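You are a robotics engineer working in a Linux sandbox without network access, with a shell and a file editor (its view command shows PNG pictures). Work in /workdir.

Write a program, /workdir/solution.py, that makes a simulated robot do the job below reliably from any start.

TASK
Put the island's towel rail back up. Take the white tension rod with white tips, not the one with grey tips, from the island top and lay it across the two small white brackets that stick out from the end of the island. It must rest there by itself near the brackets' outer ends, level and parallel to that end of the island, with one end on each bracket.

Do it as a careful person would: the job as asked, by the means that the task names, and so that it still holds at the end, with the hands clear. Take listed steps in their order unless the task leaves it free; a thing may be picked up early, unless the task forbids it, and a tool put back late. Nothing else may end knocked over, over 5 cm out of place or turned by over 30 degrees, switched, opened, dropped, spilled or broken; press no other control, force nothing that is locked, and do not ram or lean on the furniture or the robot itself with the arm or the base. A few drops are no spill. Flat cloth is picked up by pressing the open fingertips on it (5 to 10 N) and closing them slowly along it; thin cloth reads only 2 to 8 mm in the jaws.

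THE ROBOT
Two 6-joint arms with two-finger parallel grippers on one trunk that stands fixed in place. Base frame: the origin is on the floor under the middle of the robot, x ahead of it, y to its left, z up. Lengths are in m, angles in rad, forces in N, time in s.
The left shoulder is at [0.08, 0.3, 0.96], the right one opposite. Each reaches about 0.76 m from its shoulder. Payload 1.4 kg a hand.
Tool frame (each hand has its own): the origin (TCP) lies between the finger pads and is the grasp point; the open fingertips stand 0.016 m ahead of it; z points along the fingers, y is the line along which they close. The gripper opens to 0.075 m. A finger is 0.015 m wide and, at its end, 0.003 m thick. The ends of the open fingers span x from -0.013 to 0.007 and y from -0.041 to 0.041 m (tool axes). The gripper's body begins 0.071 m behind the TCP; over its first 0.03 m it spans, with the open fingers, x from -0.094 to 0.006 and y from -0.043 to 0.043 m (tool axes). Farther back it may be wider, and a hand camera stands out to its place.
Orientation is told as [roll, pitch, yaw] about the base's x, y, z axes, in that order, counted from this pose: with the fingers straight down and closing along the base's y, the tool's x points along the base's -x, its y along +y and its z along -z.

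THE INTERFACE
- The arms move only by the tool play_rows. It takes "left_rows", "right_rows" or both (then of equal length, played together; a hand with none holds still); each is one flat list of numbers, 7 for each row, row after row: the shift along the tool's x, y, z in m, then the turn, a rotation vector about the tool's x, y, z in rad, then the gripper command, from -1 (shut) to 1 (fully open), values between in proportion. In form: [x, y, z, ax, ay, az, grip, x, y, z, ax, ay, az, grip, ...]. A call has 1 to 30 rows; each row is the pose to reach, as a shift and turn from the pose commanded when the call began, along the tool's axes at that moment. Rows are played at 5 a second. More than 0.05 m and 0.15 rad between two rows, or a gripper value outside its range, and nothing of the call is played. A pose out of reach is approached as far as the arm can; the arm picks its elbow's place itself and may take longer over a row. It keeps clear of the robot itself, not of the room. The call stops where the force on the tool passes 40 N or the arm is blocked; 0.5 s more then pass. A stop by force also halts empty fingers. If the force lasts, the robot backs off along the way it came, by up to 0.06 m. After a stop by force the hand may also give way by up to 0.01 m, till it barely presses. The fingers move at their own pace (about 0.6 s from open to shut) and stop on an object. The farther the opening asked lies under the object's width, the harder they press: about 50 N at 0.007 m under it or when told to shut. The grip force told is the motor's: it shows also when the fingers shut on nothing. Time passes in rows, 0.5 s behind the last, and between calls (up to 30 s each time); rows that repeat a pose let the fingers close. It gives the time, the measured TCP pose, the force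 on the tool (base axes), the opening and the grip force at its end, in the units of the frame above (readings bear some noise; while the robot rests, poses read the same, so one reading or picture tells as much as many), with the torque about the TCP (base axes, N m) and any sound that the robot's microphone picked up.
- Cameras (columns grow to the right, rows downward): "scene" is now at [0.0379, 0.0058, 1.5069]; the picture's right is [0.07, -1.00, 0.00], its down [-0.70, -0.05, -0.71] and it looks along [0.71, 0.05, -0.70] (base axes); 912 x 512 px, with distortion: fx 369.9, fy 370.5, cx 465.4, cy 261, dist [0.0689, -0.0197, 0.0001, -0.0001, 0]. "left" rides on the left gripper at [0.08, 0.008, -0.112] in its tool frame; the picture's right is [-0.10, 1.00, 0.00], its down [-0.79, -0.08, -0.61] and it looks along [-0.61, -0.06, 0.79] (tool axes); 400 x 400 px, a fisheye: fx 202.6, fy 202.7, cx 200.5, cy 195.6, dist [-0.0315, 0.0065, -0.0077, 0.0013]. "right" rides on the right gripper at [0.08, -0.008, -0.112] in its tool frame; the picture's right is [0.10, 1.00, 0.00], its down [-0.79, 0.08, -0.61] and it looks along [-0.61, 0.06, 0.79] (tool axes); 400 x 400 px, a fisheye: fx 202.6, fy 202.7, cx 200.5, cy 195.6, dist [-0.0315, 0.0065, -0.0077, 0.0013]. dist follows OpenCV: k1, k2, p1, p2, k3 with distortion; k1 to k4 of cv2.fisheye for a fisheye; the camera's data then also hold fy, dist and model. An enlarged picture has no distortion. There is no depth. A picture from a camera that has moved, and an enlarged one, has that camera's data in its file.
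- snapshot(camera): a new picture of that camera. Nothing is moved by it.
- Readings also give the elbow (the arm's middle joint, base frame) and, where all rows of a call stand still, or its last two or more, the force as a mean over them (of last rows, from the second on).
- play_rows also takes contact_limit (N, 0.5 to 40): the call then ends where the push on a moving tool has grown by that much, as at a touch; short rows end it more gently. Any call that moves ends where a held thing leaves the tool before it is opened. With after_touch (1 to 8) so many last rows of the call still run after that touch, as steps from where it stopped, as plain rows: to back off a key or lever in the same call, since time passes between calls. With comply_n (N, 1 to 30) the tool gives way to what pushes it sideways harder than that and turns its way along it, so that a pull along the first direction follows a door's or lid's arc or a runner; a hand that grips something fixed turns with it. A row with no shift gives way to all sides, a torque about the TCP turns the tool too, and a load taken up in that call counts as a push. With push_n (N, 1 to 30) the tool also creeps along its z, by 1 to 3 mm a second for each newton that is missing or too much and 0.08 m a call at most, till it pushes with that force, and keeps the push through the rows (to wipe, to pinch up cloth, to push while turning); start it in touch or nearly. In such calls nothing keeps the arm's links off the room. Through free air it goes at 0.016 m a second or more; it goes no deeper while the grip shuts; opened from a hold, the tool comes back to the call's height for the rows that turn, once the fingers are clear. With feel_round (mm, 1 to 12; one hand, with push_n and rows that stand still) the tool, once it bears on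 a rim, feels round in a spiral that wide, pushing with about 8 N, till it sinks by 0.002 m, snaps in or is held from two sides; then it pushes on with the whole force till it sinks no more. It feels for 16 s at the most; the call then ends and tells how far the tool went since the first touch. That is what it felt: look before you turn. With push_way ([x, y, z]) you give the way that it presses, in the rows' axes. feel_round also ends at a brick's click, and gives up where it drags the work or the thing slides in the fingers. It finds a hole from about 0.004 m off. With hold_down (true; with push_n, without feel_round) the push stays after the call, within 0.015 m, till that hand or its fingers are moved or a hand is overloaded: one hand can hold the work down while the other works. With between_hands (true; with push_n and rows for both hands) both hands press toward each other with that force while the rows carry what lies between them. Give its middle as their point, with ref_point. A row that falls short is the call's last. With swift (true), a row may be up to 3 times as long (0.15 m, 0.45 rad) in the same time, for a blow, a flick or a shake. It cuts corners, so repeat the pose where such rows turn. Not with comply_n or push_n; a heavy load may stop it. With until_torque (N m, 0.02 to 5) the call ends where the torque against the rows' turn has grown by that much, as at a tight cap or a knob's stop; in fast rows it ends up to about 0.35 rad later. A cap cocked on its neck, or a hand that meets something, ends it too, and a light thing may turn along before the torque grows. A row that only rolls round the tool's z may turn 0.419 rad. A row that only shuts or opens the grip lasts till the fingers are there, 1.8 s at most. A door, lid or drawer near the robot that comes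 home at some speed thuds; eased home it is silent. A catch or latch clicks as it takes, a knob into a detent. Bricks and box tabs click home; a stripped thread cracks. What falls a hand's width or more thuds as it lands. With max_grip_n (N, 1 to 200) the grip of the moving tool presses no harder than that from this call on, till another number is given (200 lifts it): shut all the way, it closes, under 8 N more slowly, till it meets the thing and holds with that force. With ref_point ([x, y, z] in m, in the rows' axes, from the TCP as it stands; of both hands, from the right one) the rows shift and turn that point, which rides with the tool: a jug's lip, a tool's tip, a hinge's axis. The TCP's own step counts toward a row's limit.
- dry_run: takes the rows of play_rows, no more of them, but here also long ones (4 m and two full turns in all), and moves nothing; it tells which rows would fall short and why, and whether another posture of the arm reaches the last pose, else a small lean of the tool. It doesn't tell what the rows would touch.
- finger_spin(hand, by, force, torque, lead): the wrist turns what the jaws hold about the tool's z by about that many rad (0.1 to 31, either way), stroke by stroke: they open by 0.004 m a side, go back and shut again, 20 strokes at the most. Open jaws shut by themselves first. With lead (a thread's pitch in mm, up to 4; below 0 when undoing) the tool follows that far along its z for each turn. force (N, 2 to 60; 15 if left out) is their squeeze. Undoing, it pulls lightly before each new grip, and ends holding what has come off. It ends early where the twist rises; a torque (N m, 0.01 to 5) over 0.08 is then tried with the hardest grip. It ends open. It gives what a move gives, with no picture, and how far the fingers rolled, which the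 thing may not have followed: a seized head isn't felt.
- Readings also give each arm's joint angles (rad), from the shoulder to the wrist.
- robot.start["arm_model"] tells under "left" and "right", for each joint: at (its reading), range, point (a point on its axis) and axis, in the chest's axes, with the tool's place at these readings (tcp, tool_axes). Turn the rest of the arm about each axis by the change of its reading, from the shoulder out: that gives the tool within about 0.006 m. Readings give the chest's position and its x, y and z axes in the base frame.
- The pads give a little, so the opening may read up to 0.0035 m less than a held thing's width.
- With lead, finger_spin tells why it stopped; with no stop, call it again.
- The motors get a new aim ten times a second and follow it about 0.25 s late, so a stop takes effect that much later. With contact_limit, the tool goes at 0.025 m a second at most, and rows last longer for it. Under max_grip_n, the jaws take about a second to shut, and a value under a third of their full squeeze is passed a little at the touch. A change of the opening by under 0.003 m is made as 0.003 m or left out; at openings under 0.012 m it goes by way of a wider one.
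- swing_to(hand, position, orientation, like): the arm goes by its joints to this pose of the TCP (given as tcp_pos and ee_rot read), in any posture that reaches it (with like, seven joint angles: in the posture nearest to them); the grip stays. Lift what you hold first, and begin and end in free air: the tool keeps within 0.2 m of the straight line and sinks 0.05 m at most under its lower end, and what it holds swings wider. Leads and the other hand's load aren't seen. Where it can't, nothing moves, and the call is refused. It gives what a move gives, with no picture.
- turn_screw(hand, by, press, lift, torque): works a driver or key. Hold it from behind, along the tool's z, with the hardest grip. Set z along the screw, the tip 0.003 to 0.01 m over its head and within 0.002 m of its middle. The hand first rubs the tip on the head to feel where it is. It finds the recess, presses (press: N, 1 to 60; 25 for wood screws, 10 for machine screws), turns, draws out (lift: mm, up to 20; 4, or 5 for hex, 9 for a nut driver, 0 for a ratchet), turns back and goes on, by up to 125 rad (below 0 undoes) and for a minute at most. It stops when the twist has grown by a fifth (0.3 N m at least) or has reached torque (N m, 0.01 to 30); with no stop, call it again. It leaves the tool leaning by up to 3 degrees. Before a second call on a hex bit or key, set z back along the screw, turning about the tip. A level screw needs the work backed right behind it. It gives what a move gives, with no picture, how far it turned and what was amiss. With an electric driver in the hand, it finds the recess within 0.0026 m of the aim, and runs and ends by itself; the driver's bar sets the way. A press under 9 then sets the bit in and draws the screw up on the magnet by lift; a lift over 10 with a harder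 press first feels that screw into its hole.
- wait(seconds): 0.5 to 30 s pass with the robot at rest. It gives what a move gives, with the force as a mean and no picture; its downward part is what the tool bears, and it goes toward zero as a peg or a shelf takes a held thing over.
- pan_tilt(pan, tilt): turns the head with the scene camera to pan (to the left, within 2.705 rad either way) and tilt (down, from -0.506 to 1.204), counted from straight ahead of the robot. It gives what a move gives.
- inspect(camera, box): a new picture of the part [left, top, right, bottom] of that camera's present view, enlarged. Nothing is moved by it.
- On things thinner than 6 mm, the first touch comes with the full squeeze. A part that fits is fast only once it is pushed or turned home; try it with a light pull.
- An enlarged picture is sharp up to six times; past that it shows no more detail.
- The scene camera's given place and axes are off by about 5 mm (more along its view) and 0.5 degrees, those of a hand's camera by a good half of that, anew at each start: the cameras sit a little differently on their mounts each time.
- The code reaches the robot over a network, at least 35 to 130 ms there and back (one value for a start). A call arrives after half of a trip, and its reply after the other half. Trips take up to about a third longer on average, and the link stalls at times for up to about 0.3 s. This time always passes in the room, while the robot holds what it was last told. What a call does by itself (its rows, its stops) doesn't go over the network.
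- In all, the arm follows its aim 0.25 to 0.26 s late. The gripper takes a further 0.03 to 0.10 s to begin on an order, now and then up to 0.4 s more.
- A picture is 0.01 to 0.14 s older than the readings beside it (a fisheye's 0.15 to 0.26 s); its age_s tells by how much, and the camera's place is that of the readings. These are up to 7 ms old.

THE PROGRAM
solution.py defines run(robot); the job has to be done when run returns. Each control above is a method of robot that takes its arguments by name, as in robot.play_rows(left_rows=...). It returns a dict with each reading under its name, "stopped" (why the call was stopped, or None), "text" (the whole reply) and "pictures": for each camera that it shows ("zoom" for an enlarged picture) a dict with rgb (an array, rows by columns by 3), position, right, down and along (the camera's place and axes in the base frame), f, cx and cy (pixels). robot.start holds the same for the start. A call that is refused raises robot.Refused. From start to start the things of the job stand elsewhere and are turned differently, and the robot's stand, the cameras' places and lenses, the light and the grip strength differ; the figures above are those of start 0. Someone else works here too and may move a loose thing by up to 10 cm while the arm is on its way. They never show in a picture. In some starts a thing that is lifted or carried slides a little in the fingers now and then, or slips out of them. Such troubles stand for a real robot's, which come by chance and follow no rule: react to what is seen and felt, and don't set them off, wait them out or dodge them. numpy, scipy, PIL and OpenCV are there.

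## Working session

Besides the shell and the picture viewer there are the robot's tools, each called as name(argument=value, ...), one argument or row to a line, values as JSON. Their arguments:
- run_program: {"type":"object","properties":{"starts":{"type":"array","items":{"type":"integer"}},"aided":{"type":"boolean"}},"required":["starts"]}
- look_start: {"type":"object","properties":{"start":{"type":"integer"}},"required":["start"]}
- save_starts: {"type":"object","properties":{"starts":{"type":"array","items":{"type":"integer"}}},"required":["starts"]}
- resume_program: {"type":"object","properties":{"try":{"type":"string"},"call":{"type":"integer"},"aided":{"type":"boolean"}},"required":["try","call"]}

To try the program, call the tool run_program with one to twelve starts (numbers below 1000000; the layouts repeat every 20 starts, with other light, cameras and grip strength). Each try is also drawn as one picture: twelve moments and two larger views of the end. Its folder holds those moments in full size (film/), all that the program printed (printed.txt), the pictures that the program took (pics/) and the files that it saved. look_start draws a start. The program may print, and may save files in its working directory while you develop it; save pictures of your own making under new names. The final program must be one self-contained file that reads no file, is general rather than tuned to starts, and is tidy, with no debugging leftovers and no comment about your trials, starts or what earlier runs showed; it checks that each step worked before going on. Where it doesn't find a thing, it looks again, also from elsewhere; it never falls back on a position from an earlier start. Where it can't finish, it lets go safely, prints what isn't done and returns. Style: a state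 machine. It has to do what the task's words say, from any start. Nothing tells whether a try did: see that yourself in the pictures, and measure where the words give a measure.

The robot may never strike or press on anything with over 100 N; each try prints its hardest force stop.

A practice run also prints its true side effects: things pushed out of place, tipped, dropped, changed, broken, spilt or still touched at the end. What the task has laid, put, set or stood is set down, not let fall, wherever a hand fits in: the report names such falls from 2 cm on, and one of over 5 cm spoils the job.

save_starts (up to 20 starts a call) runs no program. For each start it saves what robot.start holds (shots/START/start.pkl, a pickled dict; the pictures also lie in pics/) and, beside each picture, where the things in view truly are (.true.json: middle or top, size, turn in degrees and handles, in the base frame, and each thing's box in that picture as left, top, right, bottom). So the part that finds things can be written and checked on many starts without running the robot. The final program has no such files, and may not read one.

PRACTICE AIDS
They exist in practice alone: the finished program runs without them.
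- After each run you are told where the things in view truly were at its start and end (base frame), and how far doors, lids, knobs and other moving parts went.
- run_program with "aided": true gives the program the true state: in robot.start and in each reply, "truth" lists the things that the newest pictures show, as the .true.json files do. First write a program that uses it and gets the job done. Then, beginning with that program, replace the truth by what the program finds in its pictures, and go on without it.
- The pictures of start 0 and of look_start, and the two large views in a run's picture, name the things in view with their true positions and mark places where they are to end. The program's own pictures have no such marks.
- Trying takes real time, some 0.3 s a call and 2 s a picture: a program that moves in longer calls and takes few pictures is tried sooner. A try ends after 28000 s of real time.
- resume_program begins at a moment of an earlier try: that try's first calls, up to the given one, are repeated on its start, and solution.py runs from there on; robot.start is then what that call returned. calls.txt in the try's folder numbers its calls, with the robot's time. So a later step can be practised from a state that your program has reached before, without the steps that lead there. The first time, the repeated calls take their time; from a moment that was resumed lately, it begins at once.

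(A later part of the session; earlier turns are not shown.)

look_start(
  start=3,
)

```text
clock: 0.0
left_tcp_pos: [0.1875, 0.6221, 0.8904]
left_ee_rot: [0.017, 0.0, 0.002]
left_force: [0.1, -0.1, 0.9]
left_ft_torque: [0.02, -0.01, 0.01]
left_finger_gap: 0.0749
left_gripper_force: 0.0
left_joint angles: [-1.079, 0.389, 0.0, 1.717, 1.019, 1.578, -1.077]
left_elbow: [0.1169, 0.406, 1.204]
right_tcp_pos: [0.3981, -0.3, 0.8848]
right_ee_rot: [-0.007, -0.005, 0.009]
right_force: [0.5, -1.2, 0.4]
right_ft_torque: [-0.03, 0.0, 0.0]
right_finger_gap: 0.0749
right_gripper_force: 0.1
right_joint angles: [0.003, 0.466, 0.0, 1.628, 1.042, 1.578, -0.003]
right_elbow: [0.1988, -0.2991, 1.1961]
chest position: [-0.0, -0.0001, 0.96]
chest axes: [[1.0, 0.0, 0.0], [0.0, 1.0, 0.0], [0.0, 0.0, 1.0]]
head pan, tilt: [1.044, 0.778]
pictures: runs/002_start3/pics/000_scene.png, runs/002_start3/pics/000_right.png, runs/002_start3/pics/000_left.png
```

look_start(
  start=15,
)

```text
clock: 0.0
left_tcp_pos: [0.3057, 0.3025, 1.0335]
left_ee_rot: [0.005, -0.003, 0.0]
left_force: [0.3, 0.0, 0.8]
left_ft_torque: [-0.03, 0.02, 0.01]
left_finger_gap: 0.0751
left_gripper_force: 0.0
left_joint angles: [-0.005, 0.084, 0.0, 1.525, 1.529, 1.576, -0.005]
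left_elbow: [0.1022, 0.2999, 1.2231]
right_tcp_pos: [0.2372, -0.4633, 1.0349]
right_ee_rot: [-0.012, -0.002, -0.003]
right_force: [0.9, 0.3, -0.6]
right_ft_torque: [-0.03, 0.0, 0.02]
right_finger_gap: 0.0751
right_gripper_force: 0.2
right_joint angles: [-0.63, 0.023, 0.0, 1.583, 1.527, 1.58, -0.627]
right_elbow: [0.0809, -0.315, 1.2239]
chest position: [0.0001, -0.0001, 0.96]
chest axes: [[1.0, 0.0, 0.0], [0.0, 1.0, 0.0], [0.0, 0.0, 1.0]]
head pan, tilt: [-0.01, 0.799]
pictures: runs/003_start15/pics/000_scene.png, runs/003_start15/pics/000_right.png, runs/003_start15/pics/000_left.png
```

```bash
cd /workdir; python3 -c "
import cv2, numpy as np
cv2.imwrite('view/m18.png',np.hstack([cv2.imread(f'shots/{s}/pics/000_scene.png') for s in (18,19)]))
"; ls; ls pics
```

```text
pics
runs
shots
start0
view
```

View /workdir/view/m18.png

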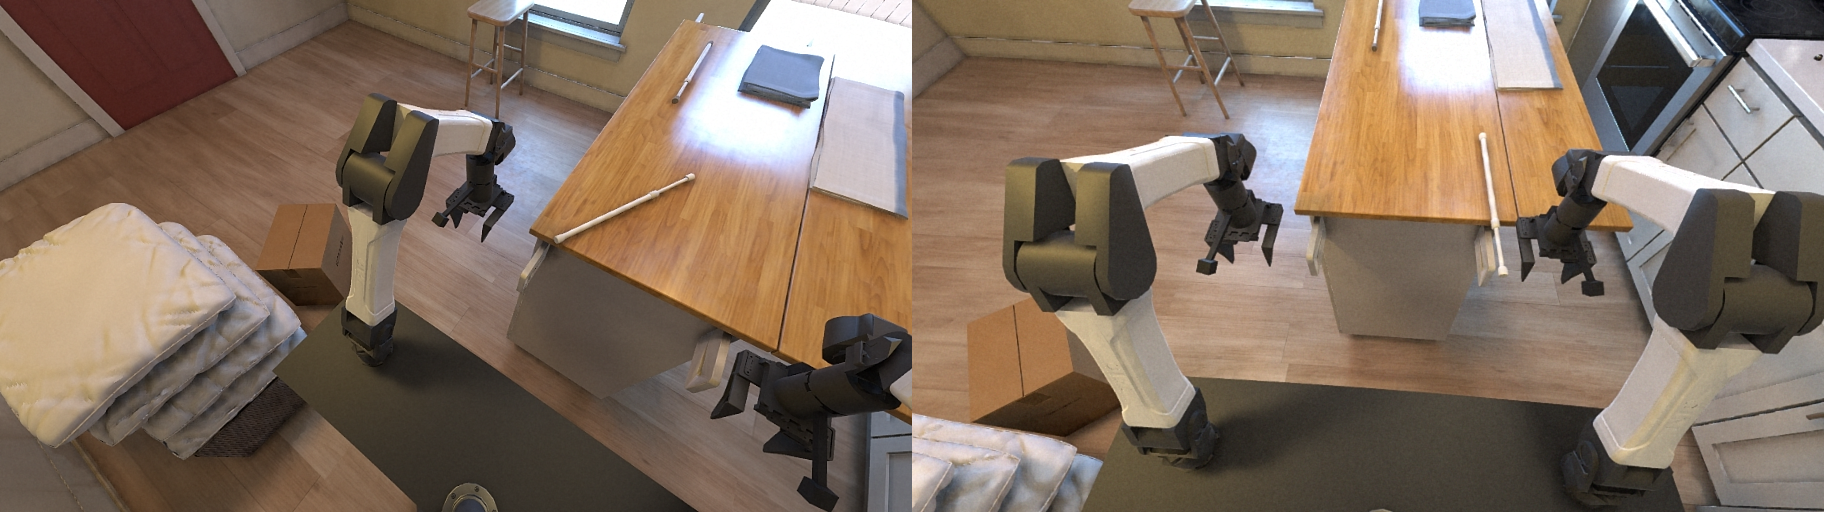

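View /workdir/runs/002_start3/pics/000_scene.png

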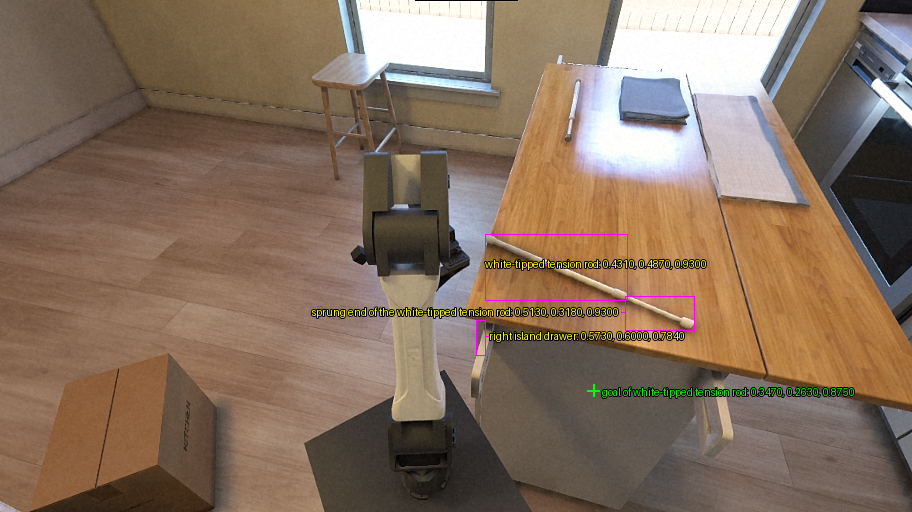

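View /workdir/runs/003_start15/pics/000_scene.png

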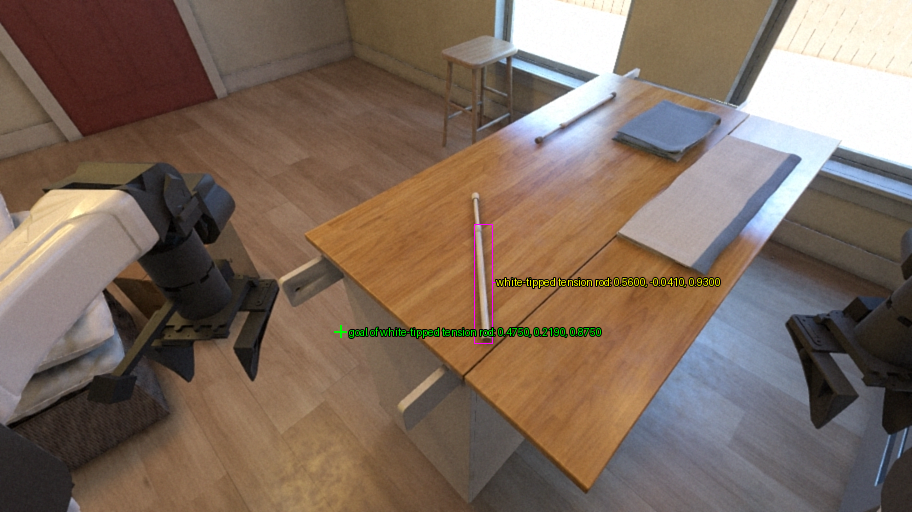

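```bash
cd /workdir; find runs | head -30; cat shots/3/pics/000_scene.true.json; echo; cat shots/3/pics/000_left.true.json; echo; cat shots/3/pics/000_right.true.json
```

```text
runs
runs/003_start15
runs/003_start15/pics
runs/003_start15/pics/000_scene.png
runs/003_start15/pics/000_left.json
runs/003_start15/pics/000_left.png
runs/003_start15/pics/000_scene.json
runs/003_start15/pics/000_right.png
runs/003_start15/pics/000_right.json
runs/002_start3
runs/002_start3/pics
runs/002_start3/pics/000_scene.png
runs/002_start3/pics/000_left.json
runs/002_start3/pics/000_left.png
runs/002_start3/pics/000_scene.json
runs/002_start3/pics/000_right.png
runs/002_start3/pics/000_right.json
{"time_s": 0.0, "things": [{"name": "white-tipped tension rod", "centre": [0.431, 0.487, 0.93], "size": [0.289, 0.017, 0.017], "yaw": -64.0, "tilt": 0, "foot_top_z": [0.922, 0.939], "box": [485, 234, 627, 300]}, {"name": "right island drawer", "centre": [0.573, 0.6, 0.784], "handles": [[0.453, 0.718, 0.798]], "moves": "slides", "axis": [-0.71, 0.71, 0.0], "now": 0.0, "shut_open": [0.0, 0.3], "box": [476, 320, 485, 355]}, {"name": "sprung end of the white-tipped tension rod", "centre": [0.513, 0.318, 0.93], "moves": "slides", "axis": [-0.44, 0.9, 0.0], "now": -0.0, "shut_open": [0.0, 0.05], "box": [625, 296, 694, 330]}]}
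{"time_s": 0.0, "things": [{"name": "white-tipped tension rod", "centre": [0.431, 0.487, 0.93], "size": [0.289, 0.017, 0.017], "yaw": -64.0, "tilt": 0, "foot_top_z": [0.922, 0.939], "box": [79, 311, 134, 334]}, {"name": "right island drawer", "centre": [0.573, 0.6, 0.784], "handles": [[0.453, 0.718, 0.798]], "moves": "slides", "axis": [-0.71, 0.71, 0.0], "now": 0.0, "shut_open": [0.0, 0.3], "box": [120, 167, 331, 337]}, {"name": "sprung end of the white-tipped tension rod", "centre": [0.513, 0.318, 0.93], "moves": "slides", "axis": [-0.44, 0.9, 0.0], "now": -0.0, "shut_open": [0.0, 0.05], "box": [60, 310, 84, 325]}]}
{"time_s": 0.0, "things": [{"name": "white-tipped tension rod", "centre": [0.431, 0.487, 0.93], "size": [0.289, 0.017, 0.017], "yaw": -64.0, "tilt": 0, "foot_top_z": [0.922, 0.939]}, {"name": "right island drawer", "centre": [0.573, 0.6, 0.784], "handles": [[0.453, 0.718, 0.798]], "moves": "slides", "axis": [-0.71, 0.71, 0.0], "now": 0.0, "shut_open": [0.0, 0.3]}, {"name": "sprung end of the white-tipped tension rod", "centre": [0.513, 0.318, 0.93], "moves": "slides", "axis": [-0.44, 0.9, 0.0], "now": -0.0, "shut_open": [0.0, 0.05], "box": [399, 276, 410, 290]}]}
```

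```bash
cd /workdir; python3 -c "
import pickle
for s in range(20):
    d=pickle.load(open(f'shots/{s}/start.pkl','rb'))
    p=d['pictures']['scene']; l=d['pictures']['left']
    print(s,p['position'],p['f'],p['fy'],p['cx'],p['cy'],p['dist'],'|',l['f'],l['cx'],l['cy'],l['dist'])
"
cat > solution.py <<'EOF'
import numpy as np, pickle
def run(robot):
    r = robot.inspect(camera="scene", box=[380, 230, 532, 315])
    z = r["pictures"]["zoom"]
    print({k:(v if k!="rgb" else v.shape) for k,v in z.items()})
    print(r["text"]); print(r.keys())
    r = robot.inspect(camera="scene", box=[400, 250, 500, 350])
    z = r["pictures"]["zoom"]
    print({k:(v if k!="rgb" else v.shape) for k,v in z.items()})
    r = robot.inspect(camera="scene", box=[380, 200, 700, 400])
    z = r["pictures"]["zoom"]
    print({k:(v if k!="rgb" else v.shape) for k,v in z.items()})
    r = robot.inspect(camera="right", box=[100, 130, 300, 330])
    z = r["pictures"]["zoom"]
    print({k:(v if k!="rgb" else v.shape) for k,v in z.items()})
    r = robot.inspect(camera="left", box=[0, 150, 150, 300])
    r = robot.pan_tilt(pan=0.0, tilt=0.9)
    print(r["text"], r["pictures"].keys())
    r = robot.play_rows(left_rows=[0,0,-0.03,0,0,0,1, 0,0,-0.06,0,0,0,1])
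    print(r["text"], r["pictures"].keys())
    r = robot.dry_run(left_rows=[-0.3,0,-0.03,0,0,0,1])
    print(r)
    r = robot.wait(seconds=0.5)
    print(r)
EOF
```

```text
0 [0.0379 0.0058 1.5069] 369.9 370.5 465.4 261.0 [ 0.0689 -0.0197  0.0001 -0.0001  0.    ] | 202.6 200.5 195.6 [-0.0315  0.0065 -0.0077  0.0013]
1 [0.0376 0.0223 1.5115] 311.4 311.9 465.4 261.0 [ 0.0689 -0.0197  0.0001 -0.0001  0.    ] | 202.6 200.5 195.6 [-0.0315  0.0065 -0.0077  0.0013]
2 [0.0247 0.022  1.4926] 392.7 393.3 465.4 261.0 [ 0.0689 -0.0197  0.0001 -0.0001  0.    ] | 202.6 200.5 195.6 [-0.0315  0.0065 -0.0077  0.0013]
3 [-0.0037  0.0727  1.5071] 420.7 421.2 465.4 261.0 [ 0.0689 -0.0197  0.0001 -0.0001  0.    ] | 202.6 200.5 195.6 [-0.0315  0.0065 -0.0077  0.0013]
4 [0.0025 0.0716 1.5116] 304.6 305.0 465.4 261.0 [ 0.0689 -0.0197  0.0001 -0.0001  0.    ] | 202.6 200.5 195.6 [-0.0315  0.0065 -0.0077  0.0013]
5 [0.0365 0.0064 1.5047] 423.4 424.0 465.4 261.0 [ 0.0689 -0.0197  0.0001 -0.0001  0.    ] | 202.6 200.5 195.6 [-0.0315  0.0065 -0.0077  0.0013]
6 [0.0165 0.0171 1.4831] 305.9 306.4 465.4 261.0 [ 0.0689 -0.0197  0.0001 -0.0001  0.    ] | 202.6 200.5 195.6 [-0.0315  0.0065 -0.0077  0.0013]
7 [ 0.03   -0.0197  1.4984] 379.5 380.0 465.4 261.0 [ 0.0689 -0.0197  0.0001 -0.0001  0.    ] | 202.6 200.5 195.6 [-0.0315  0.0065 -0.0077  0.0013]
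8 [-0.0019  0.0695  1.5041] 420.3 420.8 465.4 261.0 [ 0.0689 -0.0197  0.0001 -0.0001  0.    ] | 202.6 200.5 195.6 [-0.0315  0.0065 -0.0077  0.0013]
9 [ 0.0371 -0.0203  1.5095] 350.1 350.6 465.4 261.0 [ 0.0689 -0.0197  0.0001 -0.0001  0.    ] | 202.6 200.5 195.6 [-0.0315  0.0065 -0.0077  0.0013]
10 [ 0.0308 -0.0216  1.5001] 343.7 344.2 465.4 261.0 [ 0.0689 -0.0197  0.0001 -0.0001  0.    ] | 202.6 200.5 195.6 [-0.0315  0.0065 -0.0077  0.0013]
11 [0.0335 0.0119 1.5011] 361.9 362.4 465.4 261.0 [ 0.0689 -0.0197  0.0001 -0.0001  0.    ] | 202.6 200.5 195.6 [-0.0315  0.0065 -0.0077  0.0013]
12 [ 0.0196 -0.0338  1.4923] 414.0 414.6 465.4 261.0 [ 0.0689 -0.0197  0.0001 -0.0001  0.    ] | 202.6 200.5 195.6 [-0.0315  0.0065 -0.0077  0.0013]
13 [0.019  0.0199 1.486 ] 309.1 309.5 465.4 261.0 [ 0.0689 -0.0197  0.0001 -0.0001  0.    ] | 202.6 200.5 195.6 [-0.0315  0.0065 -0.0077  0.0013]
14 [0.0231 0.0403 1.5006] 303.7 304.1 465.4 261.0 [ 0.0689 -0.0197  0.0001 -0.0001  0.    ] | 202.6 200.5 195.6 [-0.0315  0.0065 -0.0077  0.0013]
15 [ 3.9000e-02 -9.0000e-04  1.5035e+00] 411.8 412.4 465.4 261.0 [ 0.0689 -0.0197  0.0001 -0.0001  0.    ] | 202.6 200.5 195.6 [-0.0315  0.0065 -0.0077  0.0013]
16 [ 0.0191 -0.0443  1.4986] 405.4 405.9 465.4 261.0 [ 0.0689 -0.0197  0.0001 -0.0001  0.    ] | 202.6 200.5 195.6 [-0.0315  0.0065 -0.0077  0.0013]
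17 [0.0334 0.0054 1.4998] 423.1 423.7 465.4 261.0 [ 0.0689 -0.0197  0.0001 -0.0001  0.    ] | 202.6 200.5 195.6 [-0.0315  0.0065 -0.0077  0.0013]
18 [0.0124 0.04   1.4889] 309.7 310.1 465.4 261.0 [ 0.0689 -0.0197  0.0001 -0.0001  0.    ] | 202.6 200.5 195.6 [-0.0315  0.0065 -0.0077  0.0013]
19 [0.0255 0.0054 1.49  ] 345.5 346.0 465.4 261.0 [ 0.0689 -0.0197  0.0001 -0.0001  0.    ] | 202.6 200.5 195.6 [-0.0315  0.0065 -0.0077  0.0013]
```

run_program(
  starts=[0],
  aided=true,
)

```text
start 0: the program ran to its end; ended at 4 s after 9 calls; force stops 0; side effects: none; picture: runs/004_start0/film.png
truly, at the start (base frame, m): white-tipped tension rod middle [0.588, -0.046, 0.93], turned 81.0 degrees; sprung end of the white-tipped tension rod middle [0.618, 0.14, 0.93], slid to -0.0 (shut 0.0, open 0.05)
truly, at the end (base frame, m): white-tipped tension rod middle [0.588, -0.046, 0.93], turned 81.0 degrees; sprung end of the white-tipped tension rod middle [0.618, 0.14, 0.93], slid to -0.0 (shut 0.0, open 0.05)
truly, parts that move: sprung end of the white-tipped tension rod slides from 0 (shut) to 50 (open) mm: -0 at the start, -0 to -0 on the way, -0 at the end
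 posture reaches the last pose from here)', 'truth': [{'name': 'white-tipped tension rod', 'centre': [0.588, -0.046, 0.93], 'size': [0.289, 0.017, 0.017], 'yaw': 81.0, 'tilt': 0, 'foot_top_z': [0.921, 0.939]}, {'name': 'sprung end of the white-tipped tension rod', 'centre': [0.618, 0.14, 0.93], 'moves': 'slides', 'axis': [-0.16, -0.99, 0.0], 'now': -0.0, 'shut_open': [0.0, 0.05]}], 'pictures': {}}
{'stopped': None, 'text': 'clock: 3.8\nleft_tcp_pos: [0.3972, 0.3018, 0.9396]\nleft_ee_rot: [-0.007, 0.007, 0.003]\nleft_force: [-0.1, 0.0, -2.0]\nleft_mean force: [-0.27, -0.14, -2.25]\nleft_ft_torque: [0.02, -0.03, 0.0]\nleft_finger_gap: 0.0751\nleft_gripper_force: 0.1\nleft_joint angles: [-0.009, 0.435, 0.0, 1.454, 1.26, 1.564, -0.003]\nleft_elbow: [0.191, 0.301, 1.1989]\nright_tcp_pos: [0.397, -0.3004, 0.8846]\nright_ee_rot: [0.009, -0.002, 0.002]\nright_force: [0.7, 0.2, -0.4]\nright_mean force: [-0.12, -0.1, -0.26]\nright_ft_torque: [0.03, 0.01, 0.0]\nright_finger_gap: 0.0751\nright_gripper_force: 0.0\nright_joint angles: [-0.003, 0.466, 0.0, 1.63, 1.044, 1.562, -0.005]\nright_elbow: [0.1991, -0.3011, 1.1961]\nchest position: [-0.0002, 0.0002, 0.96]\nchest axes: [[1.0, 0.0, 0.0], [0.0, 1.0, 0.0], [0.0, 0.0, 1.0]]\nhead pan, tilt: [0.0, 0.901]', 'clock': 3.8, 'left_tcp_pos': [0.3972, 0.3018, 0.9396], 'left_ee_rot': [-0.007, 0.007, 0.003], 'left_force': [-0.1, 0.0, -2.0], 'left_mean force': [-0.27, -0.14, -2.25], 'left_ft_torque': [0.02, -0.03, 0.0], 'left_finger_gap': 0.0751, 'left_gripper_force': 0.1, 'left_joint angles': [-0.009, 0.435, 0.0, 1.454, 1.26, 1.564, -0.003], 'left_elbow': [0.191, 0.301, 1.1989], 'right_tcp_pos': [0.397, -0.3004, 0.8846], 'right_ee_rot': [0.009, -0.002, 0.002], 'right_force': [0.7, 0.2, -0.4], 'right_mean force': [-0.12, -0.1, -0.26], 'right_ft_torque':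 [0.03, 0.01, 0.0], 'right_finger_gap': 0.0751, 'right_gripper_force': 0.0, 'right_joint angles': [-0.003, 0.466, 0.0, 1.63, 1.044, 1.562, -0.005], 'right_elbow': [0.1991, -0.3011, 1.1961], 'chest position': [-0.0002, 0.0002, 0.96], 'chest axes': [[1.0, 0.0, 0.0], [0.0, 1.0, 0.0], [0.0, 0.0, 1.0]], 'head pan, tilt': [0.0, 0.901], 'truth': [{'name': 'white-tipped tension rod', 'centre': [0.588, -0.046, 0.93], 'size': [0.289, 0.017, 0.017], 'yaw': 81.0, 'tilt': 0, 'foot_top_z': [0.921, 0.939]}, {'name': 'sprung end of the white-tipped tension rod', 'centre': [0.618, 0.14, 0.93], 'moves': 'slides', 'axis': [-0.16, -0.99, 0.0], 'now': -0.0, 'shut_open': [0.0, 0.05]}], 'pictures': {}}
```

```bash
cd /workdir; ls -R runs/004_start0; cut -c1-900 runs/004_start0/printed.txt | grep -v "^right_\|^chest" | head -70; cat runs/004_start0/calls.txt | cut -c1-200
```

```text
runs/004_start0:
calls.txt
film
film.png
pics
printed.txt
solution.py

runs/004_start0/film:
00_0s.png
01_0s.png
02_0s.png
03_0s.png
04_0s.png
05_0s.png
06_4s.png
07_4s.png
08_4s.png
09_4s.png
10_4s.png
11_4s.png

runs/004_start0/pics:
000_left.json
000_left.png
000_right.json
000_right.png
000_scene.json
000_scene.png
001_zoom.json
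001_zoom.png
002_zoom.json
002_zoom.png
003_zoom.json
003_zoom.png
004_zoom.json
004_zoom.png
005_zoom.json
005_zoom.png
{'position': array([0.0379, 0.0058, 1.5069]), 'right': array([ 0.0689, -0.9976,  0.    ]), 'down': array([-0.7022, -0.0485, -0.7103]), 'along': array([ 0.7086,  0.049 , -0.7039]), 'f': 2225.9, 'cx': 511.9, 'cy': 188.1, 'age_s': 0.041, 'rgb': (514, 912, 3)}
6.02 times; it has an f, cx and cy of its own
dict_keys(['stopped', 'text', '6.02 times; it has an f, cx and cy of its own', 'truth', 'pictures'])
{'position': array([0.0379, 0.0058, 1.5069]), 'right': array([ 0.0689, -0.9976,  0.    ]), 'down': array([-0.7022, -0.0485, -0.7103]), 'along': array([ 0.7086,  0.049 , -0.7039]), 'f': 1910.1, 'cx': 535.2, 'cy': 56.7, 'age_s': 0.041, 'rgb': (514, 912, 3)}
{'position': array([0.0379, 0.0058, 1.5069]), 'right': array([ 0.0689, -0.9976,  0.    ]), 'down': array([-0.7022, -0.0485, -0.7103]), 'along': array([ 0.7086,  0.049 , -0.7039]), 'f': 960.8, 'cx': 268.8, 'cy': 157.4, 'age_s': 0.04, 'rgb': (514, 912, 3)}
{'position': array([ 0.3165, -0.3097,  0.997 ]), 'right': array([-0.0992,  0.995 ,  0.0076]), 'down': array([0.7856, 0.0737, 0.6143]), 'along': array([ 0.6108,  0.0669, -0.7891]), 'f': 297.3, 'cx': 201.1, 'cy': 120.7, 'age_s': 0.194, 'rgb': (400, 400, 3)}
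clock: 1.6
left_tcp_pos: [0.3987, 0.3013, 0.8859]
left_ee_rot: [-0.007, -0.009, 0.003]
left_force: [-0.3, 0.3, 0.6]
left_ft_torque: [0.01, 0.04, 0.0]
left_finger_gap: 0.0751
left_gripper_force: 0.1
left_joint angles: [-0.007, 0.464, 0.0, 1.627, 1.042, 1.564, -0.003]
left_elbow: [0.198, 0.3009, 1.1959]
head pan, tilt: [0.0, 0.901] dict_keys([])
clock: 2.6
left_tcp_pos: [0.397, 0.3021, 0.9393]
left_ee_rot: [-0.007, 0.007, 0.005]
left_force: [-3.3, -0.8, -2.7]
left_ft_torque: [-0.02, -0.11, 0.01]
left_finger_gap: 0.0751
left_gripper_force: 0.0
left_joint angles: [-0.009, 0.435, 0.0, 1.456, 1.258, 1.564, -0.003]
left_elbow: [0.191, 0.301, 1.1989]
left joints allow a turn about the tool's z of: [2.094, -2.094]
head pan, tilt: [0.0, 0.901] dict_keys([])
{'stopped': None, 'text': 'left hand would fall short: row 1 (row 1: joint 4 at its end (1 is at the shoulder); short by 0.222 m and 0.0 rad; no clear posture reaches the last pose from here)', 'left hand would fall short': 'row 1 (row 1: joint 4 at its end (1 is at the shoulder); short by 0.222 m and 0.0 rad; no clear posture reaches the last pose from here)', 'truth': [{'name': 'white-tipped tension rod', 'centre': [0.588, -0.046, 0.93], 'size': [0.289, 0.017, 0.017], 'yaw': 81.0, 'tilt': 0, 'foot_top_z': [0.921, 0.939]}, {'name': 'sprung end of the white-tipped tension rod', 'centre': [0.618, 0.14, 0.93], 'moves': 'slides', 'axis': [-0.16, -0.99, 0.0], 'now': -0.0, 'shut_open': [0.0, 0.05]}], 'pictures': {}}
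{'stopped': None, 'text': 'clock: 3.8\nleft_tcp_pos: [0.3972, 0.3018, 0.9396]\nleft_ee_rot: [-0.007, 0.007, 0.003]\nleft_force: [-0.1, 0.0, -2.0]\nleft_mean force: [-0.27, -0.14, -2.25]\nleft_ft_torque: [0.02, -0.03, 0.0]\nleft_finger_gap: 0.0751\nleft_gripper_force: 0.1\nleft_joint angles: [-0.009, 0.435, 0.0, 1.454, 1.26, 1.564, -0.003]\nleft_elbow: [0.191, 0.301, 1.1989]\nright_tcp_pos: [0.397, -0.3004, 0.8846]\nright_ee_rot: [0.009, -0.002, 0.002]\nright_force: [0.7, 0.2, -0.4]\nright_mean force: [-0.12, -0.1, -0.26]\nright_ft_torque: [0.03, 0.01, 0.0]\nright_finger_gap: 0.0751\nright_gripper_force: 0.0\nright_joint angles: [-0.003, 0.466, 0.0, 1.63, 1.044, 1.562, -0.005]\nright_elbow: [0.1991, -0.3011, 1.1961]\nchest position: [-0.0002, 0.0002, 0.96]\nchest axes: [[1.0, 0.0, 0.0], [0.0, 1.0, 0.0], [0.0, 0.0, 1.0]]\nhead pan, tilt: [0.0, 0.901]', 'clock': 3.8, 'left_tcp_pos': [0.3972
1 0.1 s inspect
2 0.1 s inspect
3 0.2 s inspect
4 0.3 s inspect
5 0.5 s inspect
6 1.6 s pan_tilt
7 2.6 s play_rows
8 2.7 s dry_run
9 3.8 s wait
```

View /workdir/runs/004_start0/pics/001_zoom.png

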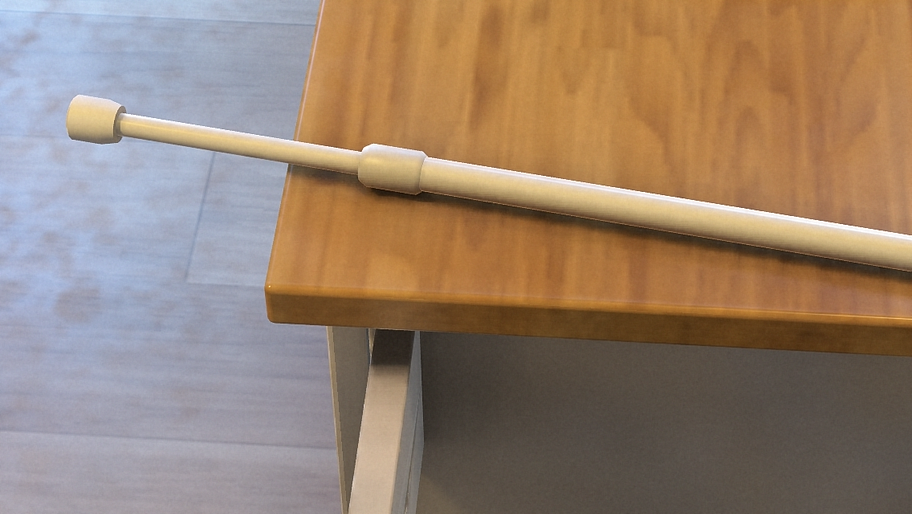

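View /workdir/runs/004_start0/pics/003_zoom.png

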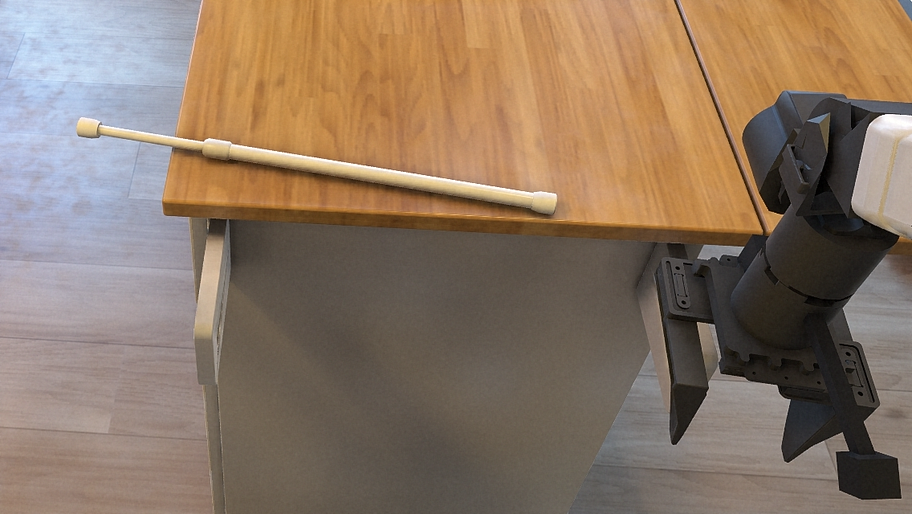

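View /workdir/runs/004_start0/film.png

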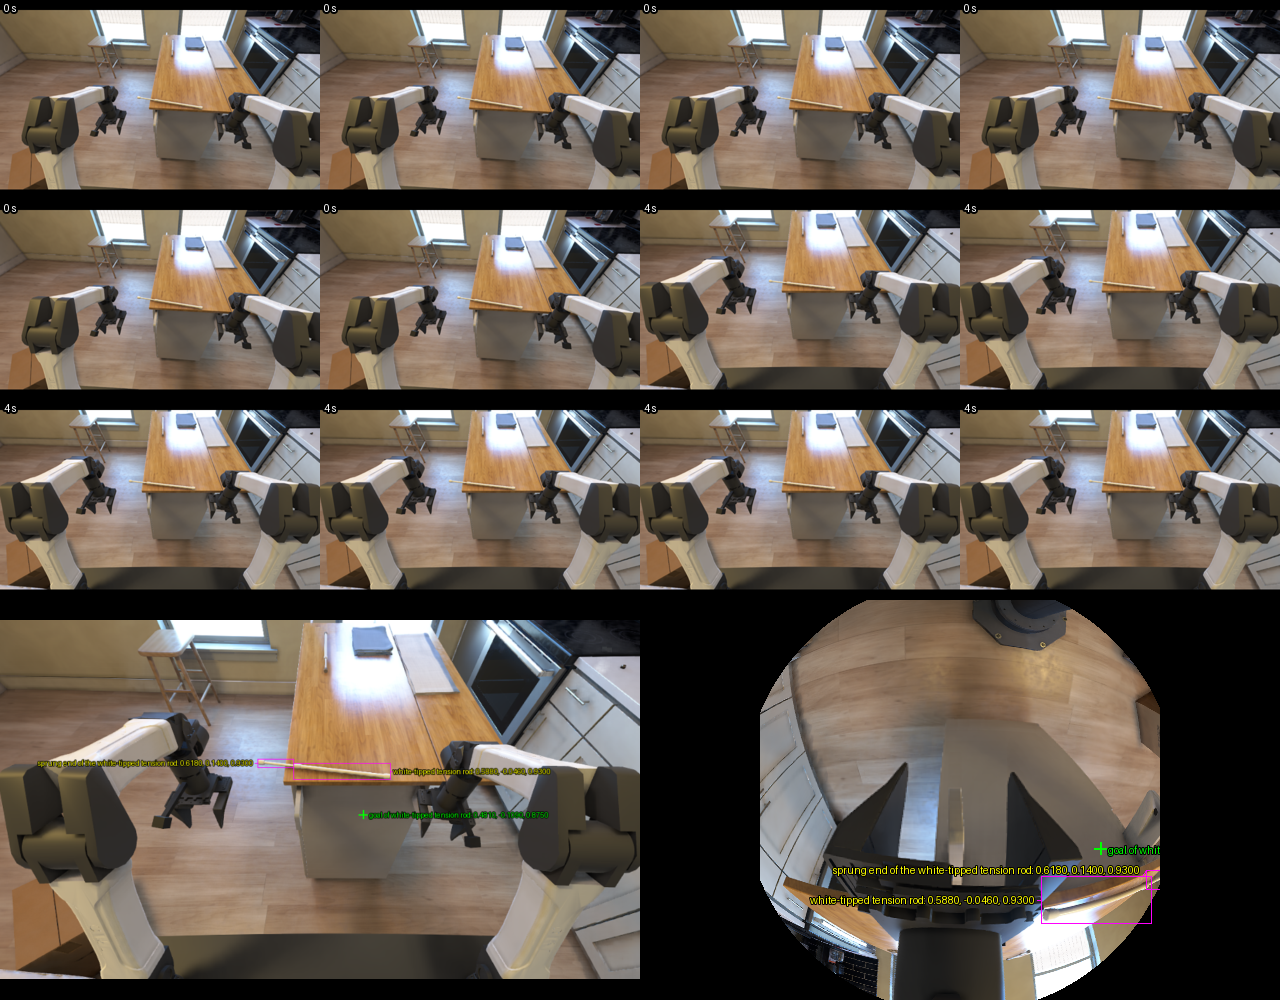

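```bash
cd /workdir; mkdir -p dev; cat > dev/lib.py <<'EOF'
import json, pickle, numpy as np, cv2
from scipy.spatial.transform import Rotation as Rot
def load(path):
    d=json.load(open(path+'.json'))
    for k in ('position','right','down','along','dist'):
        if k in d: d[k]=np.array(d[k],float)
    d['rgb']=cv2.imread(path+'.png')[:,:,::-1].copy()
    return d
def axes(p): return np.array([p['right'],p['down'],p['along']])
def project(p,X):
    X=np.asarray(X,float); c=(X-p['position'])@axes(p).T
    x,y=c[...,0]/c[...,2],c[...,1]/c[...,2]
    m=p.get('model')
    if m=='radial':
        k1,k2,p1,p2,k3=p['dist']; r2=x*x+y*y; g=1+k1*r2+k2*r2**2+k3*r2**3
        x,y=x*g+2*p1*x*y+p2*(r2+2*x*x),y*g+p1*(r2+2*y*y)+2*p2*x*y
    elif m=='fisheye':
        r=np.hypot(c[...,0],c[...,1]); t=np.arctan2(r,c[...,2]); k=p['dist']
        td=t*(1+k[0]*t**2+k[1]*t**4+k[2]*t**6+k[3]*t**8)
        x,y=c[...,0]/r*td,c[...,1]/r*td
    return np.stack([p['f']*x+p['cx'],p.get('fy',p['f'])*y+p['cy']],-1)
def ray(p,uv):
    uv=np.asarray(uv,float).reshape(-1,1,2)
    K=np.array([[p['f'],0,p['cx']],[0,p.get('fy',p['f']),p['cy']],[0,0,1]])
    m=p.get('model')
    if m=='radial': n=cv2.undistortPoints(uv,K,p['dist'])
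    elif m=='fisheye': n=cv2.fisheye.undistortPoints(uv,K,p['dist'])
    else: n=(uv-K[:2,2])/np.diag(K)[:2]
    n=n.reshape(-1,2); d=np.c_[n,np.ones(len(n))]@axes(p)
    return d/np.linalg.norm(d,axis=1,keepdims=True)
def onz(p,uv,z):
    d=ray(p,uv); return p['position']+d*((z-p['position'][2])/d[:,2])[:,None]
EOF
python3 -c "
import sys; sys.path.insert(0,'dev')
from lib import *
np.set_printoptions(precision=4,suppress=True)
p=load('runs/004_start0/pics/003_zoom')
e=onz(p,[[78,126],[556,204],[203,147],[232,151]],0.93); print(e,np.linalg.norm(e[0]-e[1]))
print('top edge',onz(p,[[163,201],[762,235]],0.921))
print('bracket',onz(p,[[208,234],[227,234],[194,333],[212,334],[648,262],[672,262]],0.8665))
"

```

```text
[[ 0.6463  0.2166  0.93  ]
 [ 0.581  -0.1907  0.93  ]
 [ 0.6275  0.1034  0.93  ]
 [ 0.6243  0.078   0.93  ]] 0.4125179923576466
top edge [[ 0.5705  0.1305  0.921 ]
 [ 0.5668 -0.3536  0.921 ]]
bracket [[ 0.5838  0.097   0.8665]
 [ 0.5849  0.0803  0.8665]
 [ 0.4795  0.0963  0.8665]
 [ 0.4795  0.0818  0.8665]
 [ 0.5784 -0.2811  0.8665]
 [ 0.5798 -0.3015  0.8665]]
```

```bash
cd /workdir; cat > dev/arm.py <<'EOF'
import numpy as np
from scipy.spatial.transform import Rotation as Rot

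DOWN = np.diag([-1.0, 1.0, -1.0])
UP = np.array([0.0, 0.0, 1.0])


def unit(v):
    v = np.asarray(v, float)
    return v / np.linalg.norm(v, axis=-1, keepdims=True)


def turn(vector):
    return Rot.from_rotvec(vector).as_matrix()


def turn_of(matrix):
    return Rot.from_matrix(matrix).as_rotvec()


def wrap(angle):
    return (angle + np.pi) % (2 * np.pi) - np.pi


class Kinematics:
    """Closed-form model of one arm: a turntable, three pitch joints and two wrist joints."""

    NEUTRAL = np.array([0, 0, np.pi / 2, np.pi / 2, np.pi / 2, 0])
    REAL = [0, 1, 3, 4, 5, 6]

    def __init__(self, model, chest):
        at = np.array(model["at"])[self.REAL]
        self.limits = np.array(model["range"])[self.REAL]
        points = np.array(model["point"])[self.REAL] + chest
        axes = unit(np.array(model["axis"])[self.REAL])
        tcp = np.array(model["tcp"]) + chest
        for j in range(6):
            rot = turn(axes[j] * (self.NEUTRAL[j] - at[j]))
            points[j + 1:] = (points[j + 1:] - points[j]) @ rot.T + points[j]
            axes[j + 1:] = axes[j + 1:] @ rot.T
            tcp = rot @ (tcp - points[j]) + points[j]
        self.base, self.shoulder = points[0], points[1]
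        wrist = np.array([points[5][0], points[5][1], points[4][2]])
        self.upper, self.fore = points[2] - points[1], points[3] - points[2]
        self.neck, self.hand = wrist - points[3], tcp - wrist
        self.signs = np.sign([axes[0][2], axes[4][0], axes[5][2]])

    def chain(self, q):
        """Shoulder, elbow, wrist pitch joint, wrist centre and TCP, and the tool's axes."""
        d = np.asarray(q) - self.NEUTRAL
        rot = turn(UP * self.signs[0] * d[0])
        points = [self.base + rot @ (self.shoulder - self.base)]
        for angle, link in zip(d[1:4], (self.upper, self.fore, self.neck)):
            rot = rot @ turn([0, angle, 0])
            points.append(points[-1] + rot @ link)
        rot = rot @ turn([self.signs[1] * d[4], 0, 0]) @ turn(UP * self.signs[2] * d[5])
        points.append(points[-1] + rot @ self.hand)
        return np.array(points), rot @ DOWN

    def pose(self, q):
        points, rot = self.chain(q)
        return points[-1], rot

    def solve(self, pos, rot):
        """Joint angles for poses (N x 3, N x 3 x 3), and the least room left to any limit (rad)."""
        rot = np.reshape(rot, (-1, 3, 3)) @ DOWN
        wrist = np.reshape(pos, (-1, 3)) - rot @ self.hand - self.base
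        heading = np.arctan2(wrist[:, 1], wrist[:, 0])
        local = turn(-heading[:, None] * UP) @ rot
        pitch = np.arctan2(local[:, 0, 2], local[:, 2, 2])
        side = -np.arcsin(np.clip(local[:, 1, 2], -1, 1))
        roll = np.arctan2(local[:, 1, 0], local[:, 1, 1])
        upper, fore, neck, shoulder = (v[2] + 1j * v[0] for v in
                                       (self.upper, self.fore, self.neck, self.shoulder - self.base))
        span = wrist[:, 2] + 1j * np.hypot(wrist[:, 0], wrist[:, 1]) - shoulder - neck * np.exp(1j * pitch)
        cosine = (abs(span) ** 2 - abs(upper) ** 2 - abs(fore) ** 2) / (2 * abs(upper) * abs(fore))
        bend = np.arccos(np.clip(cosine, -1, 1))
        elbow = bend - np.angle(fore / upper)
        lift = np.angle(span / (upper + fore * np.exp(1j * elbow)))
        q = self.NEUTRAL + np.stack([heading * self.signs[0], lift, elbow, pitch - lift - elbow,
                                     side * self.signs[1], roll * self.signs[2]], 1)
        room = np.minimum(q - self.limits[:, 0], self.limits[:, 1] - q).min(1)
        return q, np.minimum(room, np.where(abs(cosine) < 1, bend - 0.35, -abs(cosine)))
EOF
python3 -c "
import sys; sys.path.insert(0,'dev')
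from arm import *; import pickle
np.set_printoptions(precision=4,suppress=True)
for s in (0,3,15):
  d=pickle.load(open(f'shots/{s}/start.pkl','rb'))
  for h in ('left','right'):
    k=Kinematics(d['arm_model'][h],np.array(d['chest position']))
    q=np.array(d[h+'_joint angles'])[k.REAL]
    p,R=k.pose(q)
    Rm=Rot.from_euler('xyz',d[h+'_ee_rot']).as_matrix()@DOWN
    print(h,p-d[h+'_tcp_pos'],turn_of(R@Rm.T),k.solve(p,R)[0]-q, k.solve(p,R)[1])
print(k.upper,k.fore,k.neck,k.hand,k.signs,k.limits)
for q in ([0,-0.25,1.6,1.45,1.57,0],[0,-0.1,1.45,1.45,1.57,0]):
    print(k.chain(q))
"

```

```text
left [-0.0002 -0.0001 -0.0002] [0.0002 0.0004 0.    ] [[-0.0001  0.     -0.      0.     -0.     -0.0001]] [0.4939]
right [-0.0001  0.0007 -0.0001] [-0.0002  0.0004 -0.    ] [[ 0.0002 -0.      0.     -0.      0.      0.0002]] [0.4919]
left [0.     0.0004 0.0002] [ 0.001  -0.0015  0.    ] [[ 0.  0. -0.  0.  0.  0.]] [0.5169]
right [ 0.0001 -0.0004  0.0001] [-0.0002 -0.0006 -0.003 ] [[-0.0001 -0.      0.     -0.     -0.     -0.0001]] [0.4939]
left [ 0.0005 -0.0003 -0.0003] [ 0.0002 -0.0006  0.    ] [[ 0.0001  0.     -0.      0.      0.      0.0001]] [0.0069]
right [0.0003 0.0001 0.    ] [-0.0005  0.0004 -0.    ] [[-0.0001 -0.      0.     -0.     -0.     -0.0001]] [0.0089]
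[-0.     0.     0.264] [0.245  0.     0.0601] [-0.     -0.0001 -0.0741] [-0.044   0.0001 -0.1663] [ 1. -1. -1.] [[-2.5831  3.0194]
 [-1.5359  2.0595]
 [ 0.0349  3.0543]
 [-1.5359  1.5359]
 [ 0.0349  3.1067]
 [-2.0595  2.0595]]
(array([[ 0.0801, -0.3001,  0.96  ],
       [ 0.0148, -0.3001,  1.2157],
       [ 0.2407, -0.3   ,  1.328 ],
       [ 0.2655, -0.3001,  1.2583],
       [ 0.2797, -0.2999,  1.0868]]), array([[-0.9422, -0.0003,  0.335 ],
       [ 0.    ,  1.    ,  0.0008],
       [-0.335 ,  0.0008, -0.9422]]))
(array([[ 0.0801, -0.3001,  0.96  ],
       [ 0.0537, -0.3001,  1.2226],
       [ 0.2797, -0.3   ,  1.3349],
       [ 0.3044, -0.3001,  1.2651],
       [ 0.3187, -0.2999,  1.0937]]), array([[-0.9422, -0.0003,  0.335 ],
       [ 0.    ,  1.    ,  0.0008],
       [-0.335 ,  0.0008, -0.9422]]))
```

```bash
cd /workdir; cat > dev/motion.py <<'EOF'
class Arm:
    """One arm: keeps its commanded pose and turns poses in the base frame into rows."""

    def __init__(self, robot, name):
        self.robot, self.name = robot, name
        self.model = Kinematics(robot.start["arm_model"][name], np.array(robot.start["chest position"]))
        self.read(robot.start)
        self.aim_pos, self.aim_rot = self.pos, self.rot
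        self.grip = 1.0

    def read(self, reply):
        self.pos = np.array(reply[self.name + "_tcp_pos"])
        self.rot = Rot.from_euler("xyz", reply[self.name + "_ee_rot"]).as_matrix() @ DOWN
        self.joints = np.array(reply[self.name + "_joint angles"])[Kinematics.REAL]
        self.force = np.array(reply[self.name + "_force"])
        self.gap = reply[self.name + "_finger_gap"]

    def rows(self, poses):
        rows = []
        for pos, rot in poses:
            rows += [*(self.aim_rot.T @ (pos - self.aim_pos)), *turn_of(self.aim_rot.T @ rot), self.grip]
        return [float(v) for v in rows]

    def line(self, pos, rot, step=0.02, start=None):
        pos0, rot0 = start or (self.aim_pos, self.aim_rot)
        spin = turn_of(rot @ rot0.T)
        count = max(1, int(np.ceil(max(np.linalg.norm(pos - pos0) / step, np.linalg.norm(spin) / (4 * step)))))
        return [(pos0 + t * (pos - pos0), turn(t * spin) @ rot0) for t in np.arange(1, count + 1) / count]

    def arc(self, q0, q1, step=0.03):
        dense = [self.model.pose(q0 + t * (q1 - q0)) for t in np.linspace(0, 1, 41)]
        most = max(max(np.linalg.norm(b[0] - a[0]) / step, np.linalg.norm(turn_of(b[1] @ a[1].T)) / (3.5 * step))
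                   for a, b in zip(dense, dense[1:]))
        count = max(1, int(np.ceil(40 * most)))
        return [self.model.pose(q0 + t * (q1 - q0)) for t in np.arange(1, count + 1) / count]
EOF
cat > dev/collect1.py <<'EOF'
PARK = np.array([-1.35, -0.25, 1.6, 1.40, np.pi / 2, 0.0])

def play(robot, arms, paths, **options):
    count = max(len(p) for p in paths.values())
    paths = {a: p + [p[-1]] * (count - len(p)) for a, p in paths.items()}
    for first in range(0, count, 30):
        rows = {a.name + "_rows": a.rows(p[first:first + 30]) for a, p in paths.items()}
        reply = robot.play_rows(**rows, **options)
        for a in arms:
            a.read(reply)
        for a, p in paths.items():
            a.aim_pos, a.aim_rot = p[first:first + 30][-1]
        if reply["stopped"]:
            print("STOP", reply["text"]); break
    return reply

def run(robot):
    arms = [Arm(robot, "left"), Arm(robot, "right")]
    paths = {}
    for a in arms:
        high = np.array([a.pos[0], a.pos[1], max(a.pos[2], 0.99)])
        path = a.line(high, a.rot, 0.03)
        q = a.model.solve(high, a.rot)[0][0]
        folded = np.r_[q[0], PARK[1:]]
        paths[a] = path + a.arc(q, folded) + a.arc(folded, PARK)
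    r = play(robot, arms, paths)
    for a in arms:
        print(a.name, a.joints, a.pos - a.aim_pos, a.force)
    print([k for k in r if 'left' not in k and 'right' not in k])
    robot.snapshot(camera="scene")
    robot.snapshot(camera="left")
    robot.snapshot(camera="right")
EOF
cat dev/arm.py dev/motion.py dev/collect1.py > solution.py
```

```text
(no output)
```

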